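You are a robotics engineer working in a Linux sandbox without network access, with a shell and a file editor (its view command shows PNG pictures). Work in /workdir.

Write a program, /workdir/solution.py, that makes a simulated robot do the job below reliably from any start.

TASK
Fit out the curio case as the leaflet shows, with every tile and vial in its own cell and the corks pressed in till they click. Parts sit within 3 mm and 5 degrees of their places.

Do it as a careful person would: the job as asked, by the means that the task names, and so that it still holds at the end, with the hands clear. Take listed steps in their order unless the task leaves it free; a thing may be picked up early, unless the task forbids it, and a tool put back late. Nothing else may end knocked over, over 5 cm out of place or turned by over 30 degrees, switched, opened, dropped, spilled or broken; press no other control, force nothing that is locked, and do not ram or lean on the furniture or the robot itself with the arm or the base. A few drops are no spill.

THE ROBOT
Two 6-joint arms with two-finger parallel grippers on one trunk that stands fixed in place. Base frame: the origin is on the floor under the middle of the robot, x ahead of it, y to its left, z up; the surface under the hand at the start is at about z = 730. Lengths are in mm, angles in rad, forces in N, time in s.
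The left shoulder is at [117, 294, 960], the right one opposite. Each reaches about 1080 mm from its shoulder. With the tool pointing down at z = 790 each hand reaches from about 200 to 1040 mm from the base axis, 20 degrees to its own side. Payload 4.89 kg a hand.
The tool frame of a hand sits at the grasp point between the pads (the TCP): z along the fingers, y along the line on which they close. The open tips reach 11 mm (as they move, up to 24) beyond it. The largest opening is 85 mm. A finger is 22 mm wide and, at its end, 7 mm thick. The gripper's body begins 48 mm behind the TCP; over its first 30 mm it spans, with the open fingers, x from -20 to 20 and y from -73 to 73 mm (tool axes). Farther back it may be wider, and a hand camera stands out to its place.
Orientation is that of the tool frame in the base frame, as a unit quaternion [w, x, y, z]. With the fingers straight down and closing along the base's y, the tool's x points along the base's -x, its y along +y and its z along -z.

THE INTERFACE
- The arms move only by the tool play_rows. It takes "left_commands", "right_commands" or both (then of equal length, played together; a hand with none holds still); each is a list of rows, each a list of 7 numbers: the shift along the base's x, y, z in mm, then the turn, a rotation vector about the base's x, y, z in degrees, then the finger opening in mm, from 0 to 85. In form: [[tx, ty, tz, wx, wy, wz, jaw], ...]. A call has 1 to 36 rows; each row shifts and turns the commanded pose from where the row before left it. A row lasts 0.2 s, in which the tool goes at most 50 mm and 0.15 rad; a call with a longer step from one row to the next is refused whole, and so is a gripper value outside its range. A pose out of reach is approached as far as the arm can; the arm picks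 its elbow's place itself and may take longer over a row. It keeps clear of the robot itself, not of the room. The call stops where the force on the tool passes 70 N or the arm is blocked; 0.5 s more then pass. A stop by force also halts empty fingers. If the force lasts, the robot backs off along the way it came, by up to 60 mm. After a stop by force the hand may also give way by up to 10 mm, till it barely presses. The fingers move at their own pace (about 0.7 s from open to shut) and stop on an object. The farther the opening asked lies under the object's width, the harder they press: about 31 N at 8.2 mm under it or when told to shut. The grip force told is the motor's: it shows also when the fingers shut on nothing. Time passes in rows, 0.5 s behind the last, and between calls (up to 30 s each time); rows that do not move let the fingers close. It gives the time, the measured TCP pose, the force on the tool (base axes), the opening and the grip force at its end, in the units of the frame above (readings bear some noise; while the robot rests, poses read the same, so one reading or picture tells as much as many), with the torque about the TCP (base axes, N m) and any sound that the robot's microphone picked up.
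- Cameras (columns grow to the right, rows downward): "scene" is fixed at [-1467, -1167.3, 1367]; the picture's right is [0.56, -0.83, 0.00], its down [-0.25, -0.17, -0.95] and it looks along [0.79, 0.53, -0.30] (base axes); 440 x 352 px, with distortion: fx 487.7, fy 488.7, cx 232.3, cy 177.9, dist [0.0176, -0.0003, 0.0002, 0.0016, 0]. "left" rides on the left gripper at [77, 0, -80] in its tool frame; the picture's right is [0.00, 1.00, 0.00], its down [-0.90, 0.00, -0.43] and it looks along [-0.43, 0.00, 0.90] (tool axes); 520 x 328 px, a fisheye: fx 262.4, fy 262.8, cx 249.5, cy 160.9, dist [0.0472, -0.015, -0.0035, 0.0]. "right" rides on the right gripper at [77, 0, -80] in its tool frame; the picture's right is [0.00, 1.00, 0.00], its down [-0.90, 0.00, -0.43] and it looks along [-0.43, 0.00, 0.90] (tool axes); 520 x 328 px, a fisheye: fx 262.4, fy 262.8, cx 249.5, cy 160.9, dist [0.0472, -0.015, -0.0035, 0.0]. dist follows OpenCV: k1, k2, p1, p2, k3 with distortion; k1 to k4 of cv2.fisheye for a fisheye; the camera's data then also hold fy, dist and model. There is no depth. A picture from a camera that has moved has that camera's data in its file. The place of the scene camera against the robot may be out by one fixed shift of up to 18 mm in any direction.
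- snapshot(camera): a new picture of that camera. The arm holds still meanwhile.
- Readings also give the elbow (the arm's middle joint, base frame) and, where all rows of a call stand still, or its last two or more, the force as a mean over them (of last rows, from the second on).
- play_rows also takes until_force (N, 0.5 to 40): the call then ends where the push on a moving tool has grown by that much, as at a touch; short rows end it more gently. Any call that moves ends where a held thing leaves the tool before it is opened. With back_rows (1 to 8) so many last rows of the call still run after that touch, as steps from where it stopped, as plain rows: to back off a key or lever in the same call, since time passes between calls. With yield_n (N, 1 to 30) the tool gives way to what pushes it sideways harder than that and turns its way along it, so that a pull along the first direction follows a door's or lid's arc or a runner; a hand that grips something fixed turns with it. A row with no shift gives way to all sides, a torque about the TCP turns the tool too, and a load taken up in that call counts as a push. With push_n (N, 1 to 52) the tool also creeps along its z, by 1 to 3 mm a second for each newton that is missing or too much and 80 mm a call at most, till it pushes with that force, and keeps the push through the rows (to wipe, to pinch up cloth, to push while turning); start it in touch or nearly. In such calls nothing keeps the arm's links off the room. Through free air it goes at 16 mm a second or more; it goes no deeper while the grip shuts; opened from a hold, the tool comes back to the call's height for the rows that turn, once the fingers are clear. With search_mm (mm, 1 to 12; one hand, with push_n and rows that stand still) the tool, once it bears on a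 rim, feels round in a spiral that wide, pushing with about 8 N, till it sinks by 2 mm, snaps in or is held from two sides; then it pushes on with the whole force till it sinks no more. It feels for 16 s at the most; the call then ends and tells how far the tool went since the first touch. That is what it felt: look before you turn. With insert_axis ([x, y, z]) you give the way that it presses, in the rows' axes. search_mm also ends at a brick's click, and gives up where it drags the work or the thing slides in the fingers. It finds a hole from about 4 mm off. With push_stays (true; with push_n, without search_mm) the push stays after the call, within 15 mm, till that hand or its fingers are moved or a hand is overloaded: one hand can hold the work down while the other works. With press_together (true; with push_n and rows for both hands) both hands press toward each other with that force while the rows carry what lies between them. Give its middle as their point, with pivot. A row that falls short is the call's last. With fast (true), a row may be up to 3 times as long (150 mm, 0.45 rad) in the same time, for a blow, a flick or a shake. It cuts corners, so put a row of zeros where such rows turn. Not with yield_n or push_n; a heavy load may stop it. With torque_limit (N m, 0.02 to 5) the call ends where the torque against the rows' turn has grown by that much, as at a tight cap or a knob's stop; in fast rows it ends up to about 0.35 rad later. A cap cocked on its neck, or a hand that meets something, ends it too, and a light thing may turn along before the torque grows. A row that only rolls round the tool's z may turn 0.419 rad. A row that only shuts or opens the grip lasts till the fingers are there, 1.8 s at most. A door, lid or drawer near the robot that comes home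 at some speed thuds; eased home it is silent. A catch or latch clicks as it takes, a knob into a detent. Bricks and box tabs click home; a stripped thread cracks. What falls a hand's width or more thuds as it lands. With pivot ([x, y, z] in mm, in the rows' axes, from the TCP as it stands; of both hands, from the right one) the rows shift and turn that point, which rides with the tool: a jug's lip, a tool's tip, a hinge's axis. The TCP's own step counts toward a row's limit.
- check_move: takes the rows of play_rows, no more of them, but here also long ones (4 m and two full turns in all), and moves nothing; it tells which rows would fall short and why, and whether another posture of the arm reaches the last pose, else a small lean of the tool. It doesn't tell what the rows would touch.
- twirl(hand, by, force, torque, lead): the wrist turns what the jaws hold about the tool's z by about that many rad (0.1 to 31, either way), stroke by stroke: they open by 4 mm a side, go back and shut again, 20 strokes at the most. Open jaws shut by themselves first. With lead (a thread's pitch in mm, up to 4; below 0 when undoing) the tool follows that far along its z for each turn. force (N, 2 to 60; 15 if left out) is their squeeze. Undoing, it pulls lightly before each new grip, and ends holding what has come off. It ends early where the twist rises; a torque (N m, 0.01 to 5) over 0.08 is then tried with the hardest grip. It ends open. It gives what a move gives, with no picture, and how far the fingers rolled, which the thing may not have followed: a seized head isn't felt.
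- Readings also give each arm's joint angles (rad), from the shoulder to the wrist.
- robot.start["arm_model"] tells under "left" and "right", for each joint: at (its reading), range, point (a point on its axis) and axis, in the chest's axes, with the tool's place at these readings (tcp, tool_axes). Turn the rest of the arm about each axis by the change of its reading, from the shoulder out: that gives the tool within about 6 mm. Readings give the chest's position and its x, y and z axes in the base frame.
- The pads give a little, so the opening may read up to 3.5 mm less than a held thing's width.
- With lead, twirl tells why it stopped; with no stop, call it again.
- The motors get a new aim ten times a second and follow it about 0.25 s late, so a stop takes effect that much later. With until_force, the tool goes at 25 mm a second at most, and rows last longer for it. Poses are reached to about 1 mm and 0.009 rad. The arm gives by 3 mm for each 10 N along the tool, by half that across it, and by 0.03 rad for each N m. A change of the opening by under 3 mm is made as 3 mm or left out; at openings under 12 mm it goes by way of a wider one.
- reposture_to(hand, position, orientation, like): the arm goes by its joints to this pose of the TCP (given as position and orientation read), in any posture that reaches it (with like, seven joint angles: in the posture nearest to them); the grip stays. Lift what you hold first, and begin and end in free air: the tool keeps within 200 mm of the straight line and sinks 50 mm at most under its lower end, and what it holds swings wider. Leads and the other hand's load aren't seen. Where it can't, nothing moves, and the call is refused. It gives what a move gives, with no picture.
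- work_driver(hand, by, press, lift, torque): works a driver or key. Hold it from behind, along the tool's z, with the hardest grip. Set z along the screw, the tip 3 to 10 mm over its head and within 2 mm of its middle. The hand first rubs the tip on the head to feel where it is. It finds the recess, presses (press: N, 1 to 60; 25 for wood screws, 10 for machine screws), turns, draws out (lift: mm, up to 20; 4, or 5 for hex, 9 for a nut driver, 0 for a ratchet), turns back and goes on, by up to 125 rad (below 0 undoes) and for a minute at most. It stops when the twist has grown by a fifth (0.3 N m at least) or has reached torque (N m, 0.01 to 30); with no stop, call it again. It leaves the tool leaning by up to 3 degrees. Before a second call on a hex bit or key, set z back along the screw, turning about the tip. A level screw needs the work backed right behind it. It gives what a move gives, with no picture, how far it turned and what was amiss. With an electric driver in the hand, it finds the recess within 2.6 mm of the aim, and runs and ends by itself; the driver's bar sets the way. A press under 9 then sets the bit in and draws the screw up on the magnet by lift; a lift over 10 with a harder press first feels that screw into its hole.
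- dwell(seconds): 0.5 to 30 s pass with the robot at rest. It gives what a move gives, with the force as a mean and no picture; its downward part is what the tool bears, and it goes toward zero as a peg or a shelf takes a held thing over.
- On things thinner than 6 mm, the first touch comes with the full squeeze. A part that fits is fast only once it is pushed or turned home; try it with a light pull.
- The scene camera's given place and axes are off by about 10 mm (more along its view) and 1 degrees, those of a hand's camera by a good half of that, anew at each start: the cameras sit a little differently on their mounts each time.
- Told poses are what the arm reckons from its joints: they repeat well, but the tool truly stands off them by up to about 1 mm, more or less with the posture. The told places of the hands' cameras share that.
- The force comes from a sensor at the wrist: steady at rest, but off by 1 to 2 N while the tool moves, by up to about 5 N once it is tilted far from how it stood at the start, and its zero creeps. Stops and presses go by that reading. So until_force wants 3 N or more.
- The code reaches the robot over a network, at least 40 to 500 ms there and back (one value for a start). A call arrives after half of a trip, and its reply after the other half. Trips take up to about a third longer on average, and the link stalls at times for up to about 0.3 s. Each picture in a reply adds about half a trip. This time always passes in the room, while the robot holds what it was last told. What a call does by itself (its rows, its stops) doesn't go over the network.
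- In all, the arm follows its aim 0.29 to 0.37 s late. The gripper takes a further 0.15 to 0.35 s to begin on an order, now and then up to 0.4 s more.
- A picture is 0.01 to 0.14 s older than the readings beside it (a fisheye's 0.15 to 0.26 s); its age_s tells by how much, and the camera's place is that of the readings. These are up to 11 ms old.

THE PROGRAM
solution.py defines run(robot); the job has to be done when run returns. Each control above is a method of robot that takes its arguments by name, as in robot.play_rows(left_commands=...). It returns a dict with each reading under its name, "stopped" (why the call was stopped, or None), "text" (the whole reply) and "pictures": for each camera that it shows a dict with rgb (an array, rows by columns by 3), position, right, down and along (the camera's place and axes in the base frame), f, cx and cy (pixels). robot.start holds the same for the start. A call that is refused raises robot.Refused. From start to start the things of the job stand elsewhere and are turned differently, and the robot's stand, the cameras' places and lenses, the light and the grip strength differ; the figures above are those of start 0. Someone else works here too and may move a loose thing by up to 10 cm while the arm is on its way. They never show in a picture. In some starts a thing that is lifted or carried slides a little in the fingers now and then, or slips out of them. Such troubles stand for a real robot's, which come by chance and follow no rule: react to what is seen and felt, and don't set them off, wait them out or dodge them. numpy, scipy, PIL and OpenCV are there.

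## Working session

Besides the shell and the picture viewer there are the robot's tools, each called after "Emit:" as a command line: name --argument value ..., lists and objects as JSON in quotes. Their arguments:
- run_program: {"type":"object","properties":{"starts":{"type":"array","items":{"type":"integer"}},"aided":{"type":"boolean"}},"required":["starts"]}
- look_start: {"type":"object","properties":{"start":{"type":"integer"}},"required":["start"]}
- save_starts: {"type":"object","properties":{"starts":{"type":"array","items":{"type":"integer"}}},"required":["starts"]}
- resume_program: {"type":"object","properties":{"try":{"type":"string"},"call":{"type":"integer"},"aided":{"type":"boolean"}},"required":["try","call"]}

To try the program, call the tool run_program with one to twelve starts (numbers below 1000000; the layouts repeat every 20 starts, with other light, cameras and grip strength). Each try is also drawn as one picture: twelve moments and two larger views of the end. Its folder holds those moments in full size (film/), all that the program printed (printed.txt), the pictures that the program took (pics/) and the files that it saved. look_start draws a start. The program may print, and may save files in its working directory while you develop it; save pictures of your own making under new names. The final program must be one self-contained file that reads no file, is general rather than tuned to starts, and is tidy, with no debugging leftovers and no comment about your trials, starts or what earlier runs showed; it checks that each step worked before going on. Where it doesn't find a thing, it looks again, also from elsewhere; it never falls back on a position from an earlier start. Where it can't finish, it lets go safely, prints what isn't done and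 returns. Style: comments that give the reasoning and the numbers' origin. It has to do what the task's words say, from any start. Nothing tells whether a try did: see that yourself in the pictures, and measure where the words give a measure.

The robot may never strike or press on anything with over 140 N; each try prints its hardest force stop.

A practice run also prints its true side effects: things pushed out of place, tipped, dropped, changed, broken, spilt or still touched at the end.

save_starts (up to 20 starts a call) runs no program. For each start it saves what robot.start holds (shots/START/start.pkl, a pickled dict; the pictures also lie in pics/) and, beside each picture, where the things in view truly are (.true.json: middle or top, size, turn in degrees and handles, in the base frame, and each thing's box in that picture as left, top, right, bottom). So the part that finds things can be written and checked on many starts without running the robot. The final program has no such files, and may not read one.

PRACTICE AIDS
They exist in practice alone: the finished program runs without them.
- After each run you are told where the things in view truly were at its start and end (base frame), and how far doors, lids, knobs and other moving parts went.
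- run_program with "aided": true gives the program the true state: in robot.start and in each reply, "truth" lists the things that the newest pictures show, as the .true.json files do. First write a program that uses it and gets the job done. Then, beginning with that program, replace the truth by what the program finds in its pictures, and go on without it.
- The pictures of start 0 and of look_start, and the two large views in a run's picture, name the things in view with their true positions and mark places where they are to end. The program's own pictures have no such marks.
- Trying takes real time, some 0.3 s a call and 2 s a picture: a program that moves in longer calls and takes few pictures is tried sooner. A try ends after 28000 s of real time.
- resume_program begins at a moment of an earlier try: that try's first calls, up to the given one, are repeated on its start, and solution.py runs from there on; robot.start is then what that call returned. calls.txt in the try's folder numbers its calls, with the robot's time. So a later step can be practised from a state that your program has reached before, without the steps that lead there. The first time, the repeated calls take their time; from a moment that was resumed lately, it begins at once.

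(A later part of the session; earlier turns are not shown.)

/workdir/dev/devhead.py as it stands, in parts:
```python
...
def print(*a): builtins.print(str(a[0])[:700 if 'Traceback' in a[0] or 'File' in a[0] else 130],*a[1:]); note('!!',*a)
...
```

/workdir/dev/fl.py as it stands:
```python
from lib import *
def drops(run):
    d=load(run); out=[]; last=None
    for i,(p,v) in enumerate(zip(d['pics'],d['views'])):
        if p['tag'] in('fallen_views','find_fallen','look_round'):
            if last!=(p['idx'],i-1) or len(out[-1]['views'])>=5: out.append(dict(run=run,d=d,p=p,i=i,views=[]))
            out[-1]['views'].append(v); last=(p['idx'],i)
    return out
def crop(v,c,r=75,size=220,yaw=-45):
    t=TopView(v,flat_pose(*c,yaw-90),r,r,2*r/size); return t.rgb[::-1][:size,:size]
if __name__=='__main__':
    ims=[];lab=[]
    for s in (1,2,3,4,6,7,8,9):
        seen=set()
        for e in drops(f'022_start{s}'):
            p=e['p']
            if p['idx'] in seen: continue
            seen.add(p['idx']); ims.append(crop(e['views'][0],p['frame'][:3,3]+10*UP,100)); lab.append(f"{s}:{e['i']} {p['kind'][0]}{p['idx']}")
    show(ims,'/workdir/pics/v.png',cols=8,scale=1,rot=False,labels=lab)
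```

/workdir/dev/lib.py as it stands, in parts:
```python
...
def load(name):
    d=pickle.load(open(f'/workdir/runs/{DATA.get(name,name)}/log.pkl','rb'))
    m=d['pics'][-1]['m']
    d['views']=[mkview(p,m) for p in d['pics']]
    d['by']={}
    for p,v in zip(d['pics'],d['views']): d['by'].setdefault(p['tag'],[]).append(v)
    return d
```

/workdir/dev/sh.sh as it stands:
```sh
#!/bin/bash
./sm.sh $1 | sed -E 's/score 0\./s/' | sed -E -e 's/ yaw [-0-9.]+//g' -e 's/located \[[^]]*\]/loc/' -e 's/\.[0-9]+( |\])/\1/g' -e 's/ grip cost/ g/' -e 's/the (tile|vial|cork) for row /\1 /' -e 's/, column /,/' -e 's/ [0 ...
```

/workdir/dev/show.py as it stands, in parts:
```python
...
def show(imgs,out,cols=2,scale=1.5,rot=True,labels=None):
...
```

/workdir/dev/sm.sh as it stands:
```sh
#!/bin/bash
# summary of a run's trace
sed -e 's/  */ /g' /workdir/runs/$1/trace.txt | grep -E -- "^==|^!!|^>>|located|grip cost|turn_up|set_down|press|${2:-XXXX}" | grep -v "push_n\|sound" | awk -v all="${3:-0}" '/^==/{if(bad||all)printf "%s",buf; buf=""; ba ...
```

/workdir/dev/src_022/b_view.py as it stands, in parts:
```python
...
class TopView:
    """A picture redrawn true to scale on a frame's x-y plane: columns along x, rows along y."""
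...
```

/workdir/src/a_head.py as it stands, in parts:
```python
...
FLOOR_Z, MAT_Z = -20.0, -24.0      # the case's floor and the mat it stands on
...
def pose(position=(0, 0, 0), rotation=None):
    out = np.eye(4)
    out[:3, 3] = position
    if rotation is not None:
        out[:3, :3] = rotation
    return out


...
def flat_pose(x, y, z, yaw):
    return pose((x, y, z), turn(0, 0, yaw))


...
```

```bash
cd /workdir; ls runs | tail; ls runs/025_start3 | head; ls runs/025_start3/pics | wc -l; grep -n "^==\|^!!\|^>>\|located\|grip cost\|grasp " runs/025_start3/trace.txt | sed -e 's/  */ /g' | tail -75 | cut -c1-170
```

```text
022_start8
022_start9
023_start1
023_start4
024_start1
024_start3
024_start9
025_start1
025_start3
025_start9
calls.txt
film
film.png
log.pkl
pics
printed.txt
solution.py
trace.txt
486
329:>> injected drop [180.74 803.41 852.8 ] 0
331:!! the vial for row 2, column 4: INJECTED
334:== the vial for row 2, column 4
340: located [145.14 751.41 742.11] yaw -94.12 tilt 4.48 mid [145.57 749.99 761.05] score 0.57
346: located [145.62 749.33 742.29] yaw -163.25 tilt 3.24 mid [145.67 750.41 761.26] score 0.60
349: grip cost 0 w(20.0, 26.0) lean 0>0 cam -15>-15 goal [210.41 804.93 744.57] yaw -45.12 tilt 0.00 0.1s
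361:== the vial for row 1, column 2
362: grip cost 0 w(20.0, 26.0) lean 0>0 cam -15>-15 goal [310.3 855.14 744.57] yaw -45.12 tilt 0.00 0.1s
369:>> injected drop [228.18 899.09 881.1 ] -35
371:!! the vial for row 1, column 2: INJECTED
374:== the vial for row 1, column 2
380: located [175.63 923.11 742.91] yaw -153.31 tilt 6.30 mid [177.62 923.71 761.79] score 0.65
386: located [178. 922.3 741.78] yaw 132.78 tilt 3.97 mid [177.82 923.6 760.73] score 0.64
389: grip cost 0 w(20.0, 26.0) lean 0>0 cam -15>-15 goal [310.3 855.14 744.57] yaw -45.12 tilt 0.00 0.1s
401:== the vial for row 1, column 1
402: grip cost 0 w(20.0, 26.0) lean 0>0 cam 15>15 goal [360.3 855.25 744.57] yaw -45.12 tilt 0.00 0.1s
409:>> injected drop [408.99 857.15 881.7 ] -35
411:!! the vial for row 1, column 1: INJECTED
414:== the vial for row 1, column 1
420: located [ 413.92 1026.75 743.58] yaw 63.60 tilt 57.24 mid [ 414. 1010.77 753.86] score 0.26
425: located [ 385.4 1009.58 794.02] yaw -124.85 tilt 163.40 mid [ 382.82 1014.36 775.81] score 0.26
431: located [407.33 845.25 766.71] yaw 137.22 tilt 66.72 mid [389.87 845.4 774.21] score 0.21
434: located [406.29 855.58 774.26] yaw 0.76 tilt 86.83 mid [392.69 868.8 775.31] score 0.23
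440: located [344.89 699.53 743.5 ] yaw -36.46 tilt 7.32 mid [345.12 701.94 762.34] score 0.46
446: located [344.98 700.25 742.62] yaw 56.40 tilt 3.18 mid [344.94 701.3 761.59] score 0.64
449: grip cost 0 w(20.0, 26.0) lean 0>0 cam 15>15 goal [360.3 855.25 744.57] yaw -45.12 tilt 0.00 0.1s
461:== the cork for row 2, column 4
462: grip cost 0 w(13.5, 19.5) lean 0>0 cam 15>15 goal [210.41 804.93 788.57] yaw -45.12 tilt 0.00 0.1s
469:>> injected drop [159.1 729.73 877.3 ] -35
471:!! the cork for row 2, column 4: INJECTED
474:== the cork for row 2, column 4
480: located [208. 706.66 747.31] yaw -61.22 tilt 84.19 mid [198.55 702.21 748.38] score 0.80
486: located [207.83 705.82 747.56] yaw -70.84 tilt 78.36 mid [198.13 702.43 749.68] score 0.81
487: grip cost 0 w(13.5, 19.5) lean 33>45 cam 26>-135 goal [117.28 689.39 740.57] yaw 104.88 tilt 0.00 0.6s
489:!! the cork for row 2, column 4: the fingers met something
491:== the cork for row 2, column 4
497: located [208.28 705.93 748.51] yaw 118.61 tilt 88.24 mid [198.36 702.49 748.83] score 0.81
498: grip cost 0 w(13.5, 19.5) lean 43>45 cam 23>-135 goal [117.28 689.39 740.57] yaw 14.88 tilt 0.00 0.5s
500:!! the cork for row 2, column 4: the fingers met something
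502:== the cork for row 2, column 4
508: located [207.88 706.56 748.58] yaw 119.26 tilt 86.78 mid [198.1 702.78 749.17] score 0.81
509: grip cost 0 w(13.5, 19.5) lean 42>45 cam 23>-135 goal [117.28 689.39 740.57] yaw 14.88 tilt 0.00 0.5s
511:!! the cork for row 2, column 4: the fingers met something
513:== the cork for row 2, column 4
519: located [208.16 706.42 748.23] yaw 120.27 tilt 86.43 mid [198.34 702.76 748.88] score 0.82
520: grip cost 0 w(13.5, 19.5) lean 41>45 cam 23>-135 goal [117.28 689.39 740.57] yaw 14.88 tilt 0.00 0.4s
522:!! the cork for row 2, column 4: the fingers met something
524:== the cork for row 2, column 4
530: located [207.74 706.28 747.08] yaw -73.48 tilt 78.49 mid [198.19 702.45 749.18] score 0.81
531: grip cost 0 w(13.5, 19.5) lean 33>45 cam 23>-135 goal [117.28 689.39 740.57] yaw 104.88 tilt 0.00 0.5s
533:!! the cork for row 2, column 4: the fingers met something
535:== the cork for row 2, column 4
541: located [208.2 705.98 748.27] yaw 113.70 tilt 87.17 mid [198.32 702.49 748.79] score 0.81
542: grip cost 0 w(13.5, 19.5) lean 42>45 cam 23>-135 goal [117.28 689.39 740.57] yaw -75.12 tilt 0.00 0.4s
544:!! the cork for row 2, column 4: the fingers met something
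546:== the cork for row 2, column 4
552: located [207.61 707.13 747.86] yaw 153.70 tilt 82.49 mid [198.24 702.6 749.23] score 0.81
553: grip cost 0 w(13.5, 19.5) lean 38>45 cam 12>-135 goal [117.28 689.39 740.57] yaw 44.88 tilt 0.00 0.5s
555:!! the cork for row 2, column 4: the fingers met something
557:== the cork for row 2, column 4
563: located [207.65 706.89 747.49] yaw 92.60 tilt 80.55 mid [198.35 702.33 749.21] score 0.81
564: grip cost 0 w(13.5, 19.5) lean 36>45 cam 18>-135 goal [117.28 689.39 740.57] yaw -105.12 tilt 0.00 0.5s
566:!! the cork for row 2, column 4: the fingers met something
568:== the cork for row 2, column 4
574: located [207.69 706.73 748.13] yaw 141.81 tilt 80.79 mid [198.2 702.56 749.81] score 0.81
575: grip cost 50.0 w(13.5, 19.5) lean 38>45 cam 34>-135 goal [117.28 689.39 740.57] yaw 14.88 tilt 0.00 0.4s
579:!! the cork for row 2, column 4: the fingers did not shut on it
581:== the cork for row 2, column 4
587: located [252.33 702.98 749.13] yaw 47.34 tilt 86.80 mid [252.85 713.45 749.72] score 0.77
593: located [252.59 702.69 750.27] yaw 46.31 tilt 92.03 mid [252.6 713.18 749.9 ] score 0.77
594: grip cost 50.0 w(13.5, 19.5) lean 43>45 cam 137>-45 goal [117.25 699.89 752.45] yaw -135.12 tilt 90.00 0.3s
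599:== the cork for row 2, column 4
605: located [117.62 697.65 746.45] yaw -130.45 tilt 80.10 mid [117.78 687.31 748.25] score 0.86
606: grip cost 50.0 w(13.5, 19.5) lean 35>45 cam -47>-135 goal [117.28 689.39 740.57] yaw 164.88 tilt 0.00 0.3s
611:!! Stopped: the cork for row 2, column 4 could not be put in. Not done: the cork for row 2, column 4, the cork for row 1, column 2, the cork for row 1, column 1.
```

```bash
cd /workdir; sed -n 486,612p runs/025_start3/trace.txt | sed -e 's/  */ /g' | grep -v "look " | cut -c1-170 | sed -n '1,12p;45,80p'; ls runs/025_start3/pics | tail -5; cat dev/show.py; cat dev/t12.py
```

```text
 located [207.83 705.82 747.56] yaw -70.84 tilt 78.36 mid [198.13 702.43 749.68] score 0.81
 grip cost 0 w(13.5, 19.5) lean 33>45 cam 26>-135 goal [117.28 689.39 740.57] yaw 104.88 tilt 0.00 0.6s
 2129.1 r play2 uvz[178.33 695.23 778.6 ] gap 31.6 F[-1.8 1.3 0.3] until=5 HIT 
!! the cork for row 2, column 4: the fingers met something
 2131.7 r play2 uvz[162.92 689.57 803.1 ] gap 31.6 F[-1.2 1.8 -1.2] 
== the cork for row 2, column 4
 located [208.28 705.93 748.51] yaw 118.61 tilt 88.24 mid [198.36 702.49 748.83] score 0.81
 grip cost 0 w(13.5, 19.5) lean 43>45 cam 23>-135 goal [117.28 689.39 740.57] yaw 14.88 tilt 0.00 0.5s
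 2198.4 r play2 uvz[173.1 694.38 775. ] gap 32.1 F[-2.1 1.9 -0.6] until=5 HIT 
!! the cork for row 2, column 4: the fingers met something
 2201.0 r play2 uvz[153.09 689.22 796.1 ] gap 32.1 F[-1.4 2.3 -1. ] 
== the cork for row 2, column 4
 2611.2 r play2 uvz[178.33 693.67 776. ] gap 32.1 F[-1.8 1.6 -0.3] until=5 HIT 
!! the cork for row 2, column 4: the fingers met something
 2613.8 r play2 uvz[162.56 685.68 800. ] gap 32.1 F[-1.3 1.7 -0.9] 
== the cork for row 2, column 4
 located [207.69 706.73 748.13] yaw 141.81 tilt 80.79 mid [198.2 702.56 749.81] score 0.81
 grip cost 50.0 w(13.5, 19.5) lean 38>45 cam 34>-135 goal [117.28 689.39 740.57] yaw 14.88 tilt 0.00 0.4s
 2680.1 r play2 uvz[183.42 691.83 770.8 ] gap 32.1 F[-1.8 1.6 -0.1] until=5 HIT 
 2684.1 r play2 uvz[182.43 691.13 771.9 ] gap 0.0 F[-2.1 1.6 -0.6] 
 2687.0 r play2 uvz[182.43 691.13 771.9 ] gap 8.1 F[-2.1 1.6 -0.6] 
!! the cork for row 2, column 4: the fingers did not shut on it
 2689.4 r play2 uvz[169. 678.96 795.1 ] gap 8.1 F[-1.8 1.9 -0.7] 
== the cork for row 2, column 4
 located [252.33 702.98 749.13] yaw 47.34 tilt 86.80 mid [252.85 713.45 749.72] score 0.77
 located [252.59 702.69 750.27] yaw 46.31 tilt 92.03 mid [252.6 713.18 749.9 ] score 0.77
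 grip cost 50.0 w(13.5, 19.5) lean 43>45 cam 137>-45 goal [117.25 699.89 752.45] yaw -135.12 tilt 90.00 0.3s
 2810.2 r play2 uvz[253.29 700.32 767.5 ] gap 31.3 F[-1.5 0.9 -1.8] until=5 HIT 
 2814.1 r play2 uvz[253.78 699.26 768. ] gap 16.7 F[-1.4 1.4 -1.4] 
 2828.3 r play2 uvz[118.02 704.77 766.3 ] gap 16.7 F[2. 1.3 1.7] until=4 HIT 
 2830.8 r play2 uvz[117.17 704.49 766.3 ] gap 24.3 F[2.1 1.2 0.8] 
== the cork for row 2, column 4
 located [117.62 697.65 746.45] yaw -130.45 tilt 80.10 mid [117.78 687.31 748.25] score 0.86
 grip cost 50.0 w(13.5, 19.5) lean 35>45 cam -47>-135 goal [117.28 689.39 740.57] yaw 164.88 tilt 0.00 0.3s
 2894.1 r play2 uvz[117.87 671.54 766.7 ] gap 31.6 F[-1.8 1.6 -0.5] until=5 HIT 
 2898.0 r play2 uvz[118.09 670.48 767.8 ] gap 16.7 F[-1.7 1.4 -1.4] 
 2911.3 r play2 uvz[100.48 689.22 772. ] gap 16.7 F[-1.1 2. 0.7] until=4 HIT 
 2913.8 r play2 uvz[100.48 689.22 772. ] gap 24.3 F[-1.2 2. 0.6] 
!! Stopped: the cork for row 2, column 4 could not be put in. Not done: the cork for row 2, column 4, the cork for row 1, column 2, the cork for row 1, column 1.
988_right.png
992_right.json
992_right.png
996_right.json
996_right.png
import pickle, sys, numpy as np, cv2
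from PIL import Image
def show(imgs,out,cols=2,scale=1.5,rot=True,labels=None):
    t=[]
    for i,im in enumerate(imgs):
        im=np.asarray(im)
        if im.dtype!=np.uint8: im=np.clip(im,0,255).astype(np.uint8)
        if im.ndim==2: im=np.dstack([im]*3)
        if rot: im=im[::-1,::-1]
        im=cv2.resize(np.ascontiguousarray(im),None,fx=scale,fy=scale,interpolation=cv2.INTER_CUBIC)
        cv2.putText(im,str(labels[i] if labels else i),(5,22),0,.7,(255,0,255),2)
        t.append(im)
    H=max(x.shape[0] for x in t); Wd=max(x.shape[1] for x in t)
    t=[np.pad(x,((0,H-x.shape[0]),(0,Wd-x.shape[1]),(0,0))) for x in t]
    while len(t)%cols: t.append(np.zeros_like(t[0]))
    Image.fromarray(np.vstack([np.hstack(t[i:i+cols]) for i in range(0,len(t),cols)])).save(out)
if __name__=='__main__':
    pics=pickle.load(open(f'/workdir/runs/{sys.argv[1]}/log.pkl','rb'))['pics']
    idx=[int(x) for x in sys.argv[2].split(',')]
    show([pics[i]['rgb'] for i in idx],'/workdir/pics/v.png',cols=int(sys.argv[3]),scale=float(sys.argv[4]),labels=idx)
from fl import *
import itertools
def rebuild(e):
    d,p=e['d'],e['p']; b=d['bench']; bench=Bench(b['case'],b['facing']); bench.fixtures=b['fixtures']; bench.leaflet=b['leaflet']; bench.mat_tint=b['mat_tint']
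    for (k,a),F in zip(b['parts'],p['frames']):
        q={'Divider':lambda:Divider('',None,a['half']),'Tile':lambda:Tile('',None),'Vial':lambda:Vial('',None,a['colour']),'Cork':lambda:Cork('',None)}[k]()
        q.seat,q.home,q.frame=a['seat'],a['home'],F
        if k=='Tile': q.paint,q.mark_paint=a['looks']
        q.done=F is not None and distance(F[:3,3],(b['case']@q.seat)[:3,3])<5
        bench.parts.append(q)
    return bench,bench.parts[p['idx']]
def wire(part,F):
    o=[]
    for ring,lo,hi,_ in part.prisms:
        if isinstance(part,(Tile,Divider)): ring=rectangle(*part.blocks[0][:2],spacing=3,corner=0)
        o+=[carry(F,ring[:,0]+z*UP) for z in (lo,hi)]
    return np.vstack(o),carry(F,np.vstack([part.marks,[[0,0,part.blocks[-1][2]]]]))
def pic(v,part,F,size=190):
    c=carry(F,part.centre*UP); r=max(part.blocks[0][0]*1.25,part.blocks[-1][2]*.95)
    im=np.ascontiguousarray(np.clip(crop(v,c,r,size),0,255).astype(np.uint8))
    for pts,col,rad in zip(wire(part,F),((0,255,255),(255,0,255)),(0,2)):
        q=v.eye+(pts-v.eye)*((c[2]-v.eye[2])/(pts[:,2]-v.eye[2]))[:,None]; q=local(flat_pose(*c,-135),q)
        for x,y,_ in q: cv2.circle(im,(int((x+r)/(2*r)*size),int((r-y)/(2*r)*size)),max(rad,1) if rad else 1,col,-1)
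    return im
def spot_of(e,bench):
    if e['p']['tag']!='look_round': return np.r_[e['p']['frame'][:2,3],bench.ground]
    v=e['views'][0]; a=v.told[:3,2]; h=-v.tool[:3,0]*(1,1,0)
    return v.told[:3,3]+210*a-10*UP-15*h/np.linalg.norm(h)
def one(a):
    run,i=a; e=[e for e in drops(run) if e['i']==i][0]; bench,part=rebuild(e); t=time.time()
    F,sc=locate(part,e['views'],spot_of(e,bench),110,bench); t=time.time()-t
    tr=[x for x in (e['p']['truth'] or []) if type(part).__name__.lower() in x['name']]
    h=lambda x:x['size'][2]/2
    x=min(tr,key=lambda x:distance(np.array(x['centre']),carry(F,h(x)*UP)),default=None)
    s=f"{run[-1]}:{i} {type(part).__name__[0]} sc {sc:.2f} z {F[2,3]-bench.ground:.0f} tilt {tilt_of(F[:3,2]):.0f}"
    if x and distance(np.array(x['centre']),carry(F,h(x)*UP))<40: s+=f" true {x.get('tilt',0)} err {(carry(F,h(x)*UP)-x['centre']).round(0)}"
    return s+f' {t:.1f}s',np.hstack([pic(v,part,F) for v in e['views'][:2]]),f'{run[-1]}:{i} {sc:.2f}'
ALL={'D':'1:24 1:31 1:38 6:20 x7:21','T':'2:38 2:45 2:52 2:59 2:66 2:73 6:110 6:117 6:124 6:131 6:138 6:145 7:61 7:68 7:75 7:82 7:89',
 'V':'3:72 3:79 3:86 4:75 4:82 4:89 7:96 8:75 8:82 8:89 9:72 9:79 9:86','C':'3:93 3:100 3:107 4:96 4:103 8:96 8:103 8:110 9:93 9:100'}
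if __name__=='__main__':
    from multiprocessing import Pool
    names=' '.join(ALL.get(a,a) for a in sys.argv[1:]).split()
    jobs=[(('021_start'+n[1]) if n[0]=='x' else n.split(':')[0] if '_' in n else '022_start'+n[0],int(n.split(':')[1])) for n in names]
    out=Pool(2).map(one,jobs,1)
    for s,_,_ in out: print(s)
    show([o[1] for o in out],'/workdir/pics/v.png',cols=4,scale=1,rot=False,labels=[o[2] for o in out])
```

```bash
cd /workdir/dev; grep -n "look " ../runs/025_start3/trace.txt | sed -e 's/  */ /g' | awk -F: '$1>460 && $1<490'; python3 - <<'E'
import pickle,numpy as np
np.set_printoptions(suppress=True,precision=1)
d=pickle.load(open('/workdir/runs/025_start3/log.pkl','rb'))
U=np.array([1,1,0])/2**.5; V=np.array([1,-1,0])/2**.5
for k,a in d['bench']['parts']:
    h=a['home'][:3,3]; f=a['frame'][:3,3]; print(k,a['name'],np.array([h@U,h@V,h[2]]),np.array([f@U,f@V,f[2]]))
E
```

```text
463: look 173 sight
465: look 174 sight
475: look 175 look_round
476: look 176 look_round
477: look 177 look_round
478: look 178 look_round
479: look 179 look_round
481: look 180 look_round
482: look 181 look_round
483: look 182 look_round
484: look 183 look_round
485: look 184 look_round
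Divider a long divider [ 23.6 870.9 740.6] [285.4 830.1 744.6]
Divider a long divider [ 23.4 907.9 740.6] [285.5 780.1 744.6]
Divider a short divider [ 23.6 760.  740.6] [235.4 805.  744.6]
Divider a short divider [ 23.5 834.  740.6] [285.4 805.1 744.6]
Divider a short divider [ 23.5 796.9 740.6] [335.4 805.2 744.6]
Tile the tile for row 1, column 4 [465.2 873.9 740.6] [210.3 854.9 744.6]
Tile the tile for row 1, column 3 [627.2 705.5 740.6] [260.3 855.  744.6]
Tile the tile for row 2, column 3 [466.7 704.9 740.6] [260.4 805.  744.6]
Tile the tile for row 2, column 2 [625.7 789.8 740.6] [310.4 805.1 744.6]
Tile the tile for row 2, column 1 [546.6 705.3 740.6] [360.4 805.3 744.6]
Tile the tile for row 3, column 4 [545.5 874.6 740.6] [210.5 754.9 744.6]
Tile the tile for row 3, column 3 [465.4 789.5 740.6] [260.5 755.  744.6]
Tile the tile for row 3, column 2 [625.6 875.  740.6] [310.5 755.1 744.6]
Tile the tile for row 3, column 1 [547.3 791.1 740.6] [360.5 755.3 744.6]
Vial the vial for row 2, column 4 [111.4 689.2 740.6] [210.4 804.9 744.6]
Vial the vial for row 1, column 2 [ -9.4 689.8 740.6] [310.3 855.1 744.6]
Vial the vial for row 1, column 1 [ 50.8 689.9 740.6] [360.3 855.3 744.6]
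Cork the cork for row 2, column 4 [230.9 678.4 740.6] [117.3 689.4 740.6]
Cork the cork for row 1, column 2 [286.  678.6 740.6] [286.  678.6 740.6]
Cork the cork for row 1, column 1 [341.  677.9 740.6] [341.  677.9 740.6]
```

```bash
cd /workdir/dev; python3 show.py 025_start3 180,181,182,183,184,185 3 1.0
```

```text
(no output)
```

View /workdir/pics/v.png

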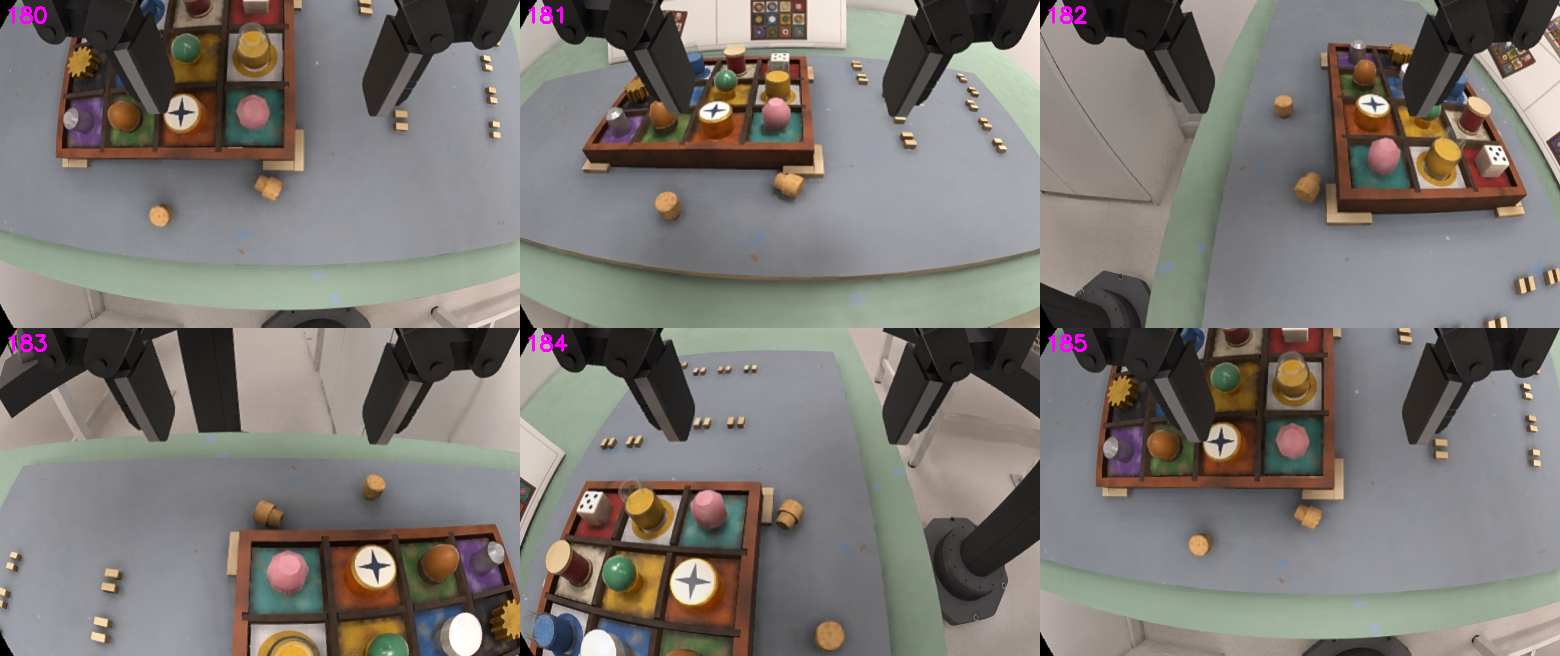

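```bash
cd /workdir/dev; cat lib.py | head -40; cat fl.py
```

```text
import glob, pickle, sys, time
exec(''.join(open(f).read() for f in sorted(glob.glob('/workdir/src/[a-z]_*.py'))))
from show import show
np.set_printoptions(suppress=True,precision=2,linewidth=200)
U=np.array([1,1,0])/2**.5; V=np.array([1,-1,0])/2**.5
def W(u,v,z): return u*U+v*V+z*UP
def uvz(p): p=np.asarray(p); return np.stack([p@U,p@V,p[...,2]],-1)
def mkview(p,m=np.eye(4)): return View(p,pose(p['tcp'],p['R']),p['gap'],m)
def desc(F): return f"{uvz(F[:3,3])} yaw {bearing(F[:3,0]):.2f} tilt {np.degrees(np.arccos(np.clip(F[2,2],-1,1))):.2f}"
def overlay(view,outlines,scale=2):
    im=cv2.resize(np.clip(view.rgb,0,255).astype(np.uint8),None,fx=scale,fy=scale,interpolation=cv2.INTER_CUBIC)
    for o in outlines:
        for p in view.project(o[:,0]):
            x,y=np.round((p+.5)*scale-.5).astype(int)
            if 0<=x<im.shape[1] and 0<=y<im.shape[0]: cv2.circle(im,(x,y),1,(255,0,255),-1) if scale>2 else im.__setitem__((y,x),(255,0,255))
    return im
DATA={1:'009_start1',2:'009_start2',3:'010_start3',8:'010_start8',9:'010_start9',4:'011_start4',6:'011_start6',7:'011_start7'}
def load(name):
    d=pickle.load(open(f'/workdir/runs/{DATA.get(name,name)}/log.pkl','rb'))
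    m=d['pics'][-1]['m']
    d['views']=[mkview(p,m) for p in d['pics']]
    d['by']={}
    for p,v in zip(d['pics'],d['views']): d['by'].setdefault(p['tag'],[]).append(v)
    return d
from lib import *
def drops(run):
    d=load(run); out=[]; last=None
    for i,(p,v) in enumerate(zip(d['pics'],d['views'])):
        if p['tag'] in('fallen_views','find_fallen','look_round'):
            if last!=(p['idx'],i-1) or len(out[-1]['views'])>=5: out.append(dict(run=run,d=d,p=p,i=i,views=[]))
            out[-1]['views'].append(v); last=(p['idx'],i)
    return out
def crop(v,c,r=75,size=220,yaw=-45):
    t=TopView(v,flat_pose(*c,yaw-90),r,r,2*r/size); return t.rgb[::-1][:size,:size]
if __name__=='__main__':
    ims=[];lab=[]
    for s in (1,2,3,4,6,7,8,9):
        seen=set()
        for e in drops(f'022_start{s}'):
            p=e['p']
            if p['idx'] in seen: continue
            seen.add(p['idx']); ims.append(crop(e['views'][0],p['frame'][:3,3]+10*UP,100)); lab.append(f"{s}:{e['i']} {p['kind'][0]}{p['idx']}")
    show(ims,'/workdir/pics/v.png',cols=8,scale=1,rot=False,labels=lab)
```

```bash
cd /workdir/dev; cat > t22.py <<'E'
from lib import *
d=load('025_start3'); case=d['case']
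if (case[:3,0]@U)<0: case=case@flat_pose(0,0,0,180)
ims=[];lab=[]
for z in (6,12):
  for i in (180,181,182,184):
    t=TopView(d['views'][i],case@pose((-100,-75*np.sign(case[:3,1]@V),MAT_Z+z)),35,35,0.2); im=np.ascontiguousarray(np.clip(t.rgb,0,255).astype(np.uint8))
    for k in range(0,351,50): im[k,::3]=(0,255,255); im[::3,k]=(0,255,255)
    ims.append(im); lab.append(f'{i} z{z}')
show(ims,'/workdir/pics/v.png',cols=4,scale=1,rot=False,labels=lab)
E
python3 t22.py
```

```text
(no output)
```

View /workdir/pics/v.png

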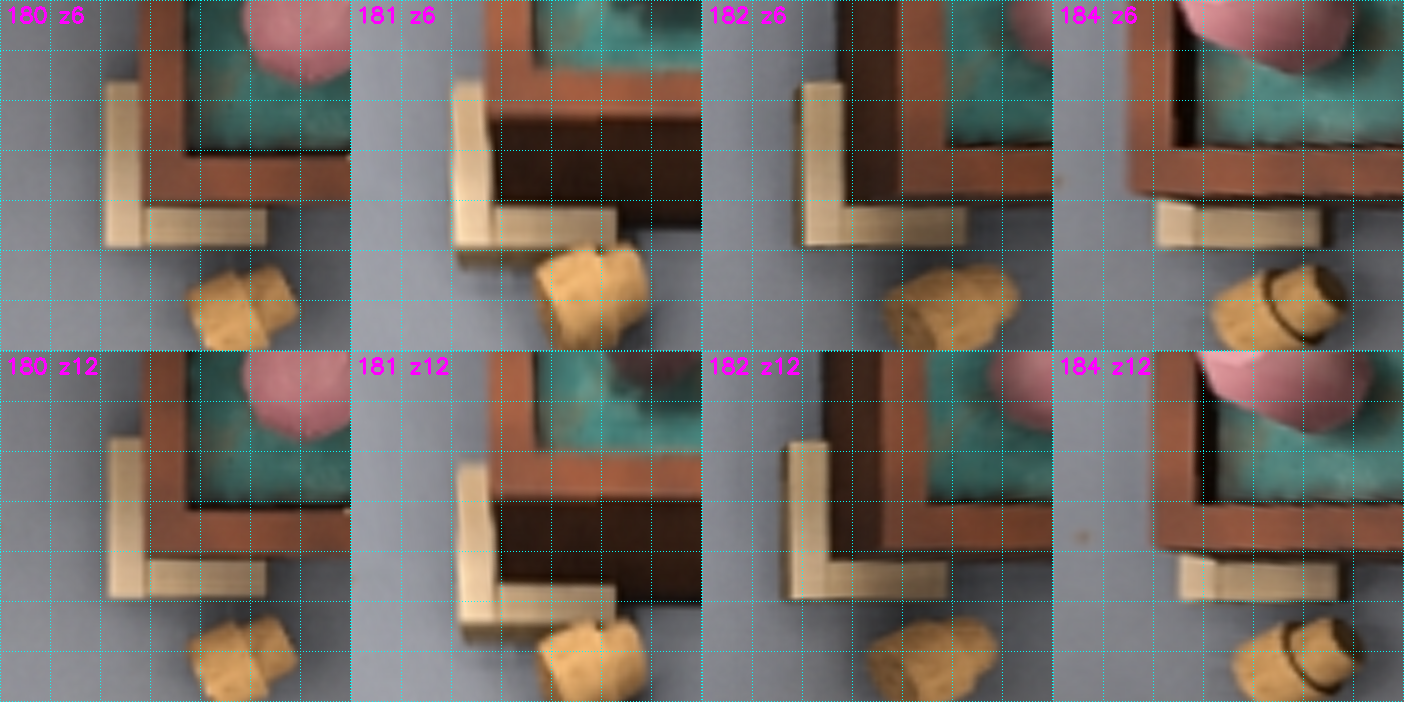

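```bash
cd /workdir/dev; ./sh.sh 025_start1 | cut -c1-420
```

```text
== tile 1,3| g 0 w(12.0, 33.0) lean 20>20 cam -128>-135 goal [260 854 744] tilt 0|>> injected drop [500 805 868 ] -35
== tile 1,3| loc tilt 96 mid [511 738. 761] s45| loc tilt 142 mid [507 725 769] s41| loc tilt 111 mid [510 732 762] s46| loc tilt 141 mid [507 725 770] s43| g 80 w(12.0, 33.0) lean 12>20 cam 8>45 goal [617 704 764] tilt 100|!! tile 1,3: the fingers met something
== tile 1,3| loc tilt 145 mid [506 722 770] s42| loc tilt 138 mid [505 723 770 ] s42| loc tilt 125 mid [509 731 766] s47| loc tilt 139 mid [503 725 772 ] s41| g 0 w(12.0, 33.0) lean 10>20 cam 151>-45 goal [ 38 915 764] tilt 100|!! tile 1,3: the fingers did not shut on it
== tile 1,3| loc tilt 153 mid [521 715 772] s51| loc tilt 127 mid [511 704 768] s50| g 0 w(12.0, 33.0) lean 24>45 cam 3>-45 goal [ 21 765 762] tilt 90|!! tile 1,3: the fingers met something
== tile 1,3| loc tilt 20 mid [529 731 756] s52| loc tilt 20 mid [529 730 757] s47| g 0 w(12.0, 33.0) lean 20>0 cam 89>15 goal [458 877 740] tilt 0
== tile 1,3| loc tilt 10 mid [460 877 753] s73| g 0 w(12.0, 33.0) lean 0>0 cam 14>45 goal [260 854 744] tilt 0
== tile 2,2| g 50 w(12.0, 33.0) lean 30>30 cam -130>-135 goal [310 804 744] tilt 0|>> injected drop [319 800 876 ] 28
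== tile 2,2| loc tilt 109 mid [441 756 762] s75| loc tilt 111 mid [441 756 761 ] s83| g 150 w(40.0, 46.0) lean 9>20 cam -130>-45 goal [453 713 764] tilt 100
== tile 2,2| loc tilt 110 mid [454 698 762 ] s90| g 30 w(12.0, 33.0) lean 51>45 cam 135>15 goal [451 702 746] tilt 15
== tile 2,2| loc tilt 0 mid [453 703 750] s61| g 0 w(12.0, 33.0) lean 0>0 cam 16>45 goal [310 804 744] tilt 0
== tile 2,1| g 0 w(12.0, 33.0) lean 0>0 cam 42>45 goal [360 805 744] tilt 0|!! tile 2,1: it was not where it had been seen
== tile 3,4| g 0 w(12.0, 33.0) lean 20>20 cam -128>-135 goal [210 754 744] tilt 0|>> injected drop [550 858 854 ] -35
== tile 3,4| loc tilt 3 mid [552 858 751] s77| g 0 w(12.0, 33.0) lean 20>20 cam -128>-135 goal [210 754 744] tilt 0
== tile 3,3| g 0 w(12.0, 33.0) lean 0>0 cam 43>45 goal [260 754 744] tilt 0|>> injected drop [344 691 850 ] 0
== tile 3,3| loc tilt 2 mid [409 691 750] s55| loc tilt 7 mid [410 691 752 ] s54| g 0 w(12.0, 33.0) lean 0>0 cam 42>45 goal [260 754 744] tilt 0
== tile 3,2| g 50 w(12.0, 33.0) lean 45>45 cam -134>-135 goal [310 754 744] tilt 0|>> injected drop [360 691 849 ] 0
== tile 3,2| loc tilt 1 mid [428 721 750] s63| loc tilt 2 mid [428 720 751] s62| g 0 w(12.0, 33.0) lean 0>0 cam 44>45 goal [310 754 744] tilt 0
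== tile 3,1| g 0 w(12.0, 33.0) lean 20>20 cam -140>-135 goal [360 755 744] tilt 0|>> injected drop [384 756 873 ] -35
== tile 3,1| loc tilt 1 mid [441 756 751] s77| loc tilt 2 mid [442 755 751] s79| g 0 w(12.0, 33.0) lean 0>0 cam 41>45 goal [360 755 744] tilt 0
== vial 2,4| g 0 w(20.0, 26.0) lean 0>0 cam 15>15 goal [210 804 744] tilt 0|>> injected drop [211 805 852 ] 0
== vial 2,4| loc tilt 92 mid [146 803 752] s81| loc tilt 96 mid [146 804 753] s84| g 50 w(20.0, 26.0) lean 10>0 cam 44>-45 goal [ 38 924 756] tilt 90
== vial 2,4| loc tilt 92 mid [ 39 904 753] s84| g 50 w(20.0, 26.0) lean 17>0 cam -45>-45 goal [ 38 924 752] tilt 90
== vial 2,4| loc tilt 95 mid [ 37 905 752] s83| g 50 w(20.0, 26.0) lean 11>0 cam -45>-45 goal [ 38 924 756] tilt 90
== vial 2,4| loc tilt 93 mid [ 40 905 753] s84| g 80 w(20.0, 26.0) lean 48>45 cam 137>-15 goal [ 38 905 740] tilt 0
== vial 2,4| loc tilt 3 mid [ 39 909 760] s63| g 0 w(20.0, 26.0) lean 0>0 cam -15>-15 goal [210 804 744] tilt 0
== vial 1,2| g 0 w(20.0, 26.0) lean 0>0 cam -15>-15 goal [310 854 744] tilt 0|>> injected drop [310. 854 857 ] 0
== vial 1,2| loc tilt 3 mid [305 900 760] s54| loc tilt 2 mid [306 901 761] s59| g 0 w(20.0, 26.0) lean 0>0 cam 15>15 goal [310 854 744] tilt 0
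== vial 1,1| g 0 w(20.0, 26.0) lean 0>0 cam 15>15 goal [360 855 744] tilt 0|>> injected drop [159 853 857 ] 0
== vial 1,1| loc tilt 3 mid [141 789 760] s57| loc tilt 2 mid [141 789 761] s58| g 0 w(20.0, 26.0) lean 0>0 cam 15>15 goal [360 855 744] tilt 0
== cork 2,4| g 0 w(13.5, 19.5) lean 0>0 cam 15>15 goal [210 804 788] tilt 0|>> injected drop [199 702 875 ] 28
== cork 2,4| loc tilt 89 mid [261 695 748] s85| loc tilt 108 mid [261 695 749] s82| g 30 w(13.5, 19.5) lean 1>0 cam -5>45 goal [106 684 752] tilt 90
== cork 2,4| loc tilt 86 mid [118 684 748] s86| g 50 w(13.5, 19.5) lean 41>45 cam -135>-135 goal [105 684 740] tilt 0
== cork 2,4| loc tilt 8 mid [102 684 751] s81| g 0 w(13.5, 19.5) lean 0>0 cam 15>15 goal [210 804 788] tilt 0
== cork 1,2| g 0 w(13.5, 19.5) lean 0>0 cam 15>15 goal [310 854 788] tilt 0|>> injected drop [199 906 877 ] -35
== cork 1,2| loc tilt 101 mid [132 854 748] s82| loc tilt 86 mid [131 854 748 ] s85| g 50 w(13.5, 19.5) lean 43>45 cam -151>-135 goal [ 38 905 740] tilt 0|!! cork 1,2: the fingers did not shut on it
== cork 1,2| loc tilt 85 mid [130 849 748] s83| g 0 w(13.5, 19.5) lean 26>20 cam -158>-45 goal [ 38 916 752] tilt 80
== cork 1,2| loc tilt 84 mid [ 37 906 748] s86| g 0 w(13.5, 19.5) lean 9>0 cam -44>-45 goal [ 38 916 752] tilt 90
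== cork 1,2| loc tilt 84 mid [ 35 906 748] s86| g 50 w(13.5, 19.5) lean 40>45 cam -49>-135 goal [ 32 905 740] tilt 0
== cork 1,2| loc tilt 8 mid [ 28 905 752] s80| g 0 w(13.5, 19.5) lean 0>0 cam -15>-15 goal [310 854 788] tilt 0
== cork 1,1| g 0 w(13.5, 19.5) lean 0>0 cam 15>15 goal [360 855 788] tilt 0|>> injected drop [340 677 876 ] -35
== cork 1,1| loc tilt 85 mid [341 677 748] s85| g 50 w(13.5, 19.5) lean 41>45 cam 11>-135 goal [453 685 740] tilt 0
== cork 1,1| loc tilt 6 mid [451 684 752] s80| g 0 w(13.5, 19.5) lean 0>0 cam 15>15 goal [360 855 788] tilt 0|!! The case is fitted out.|
```

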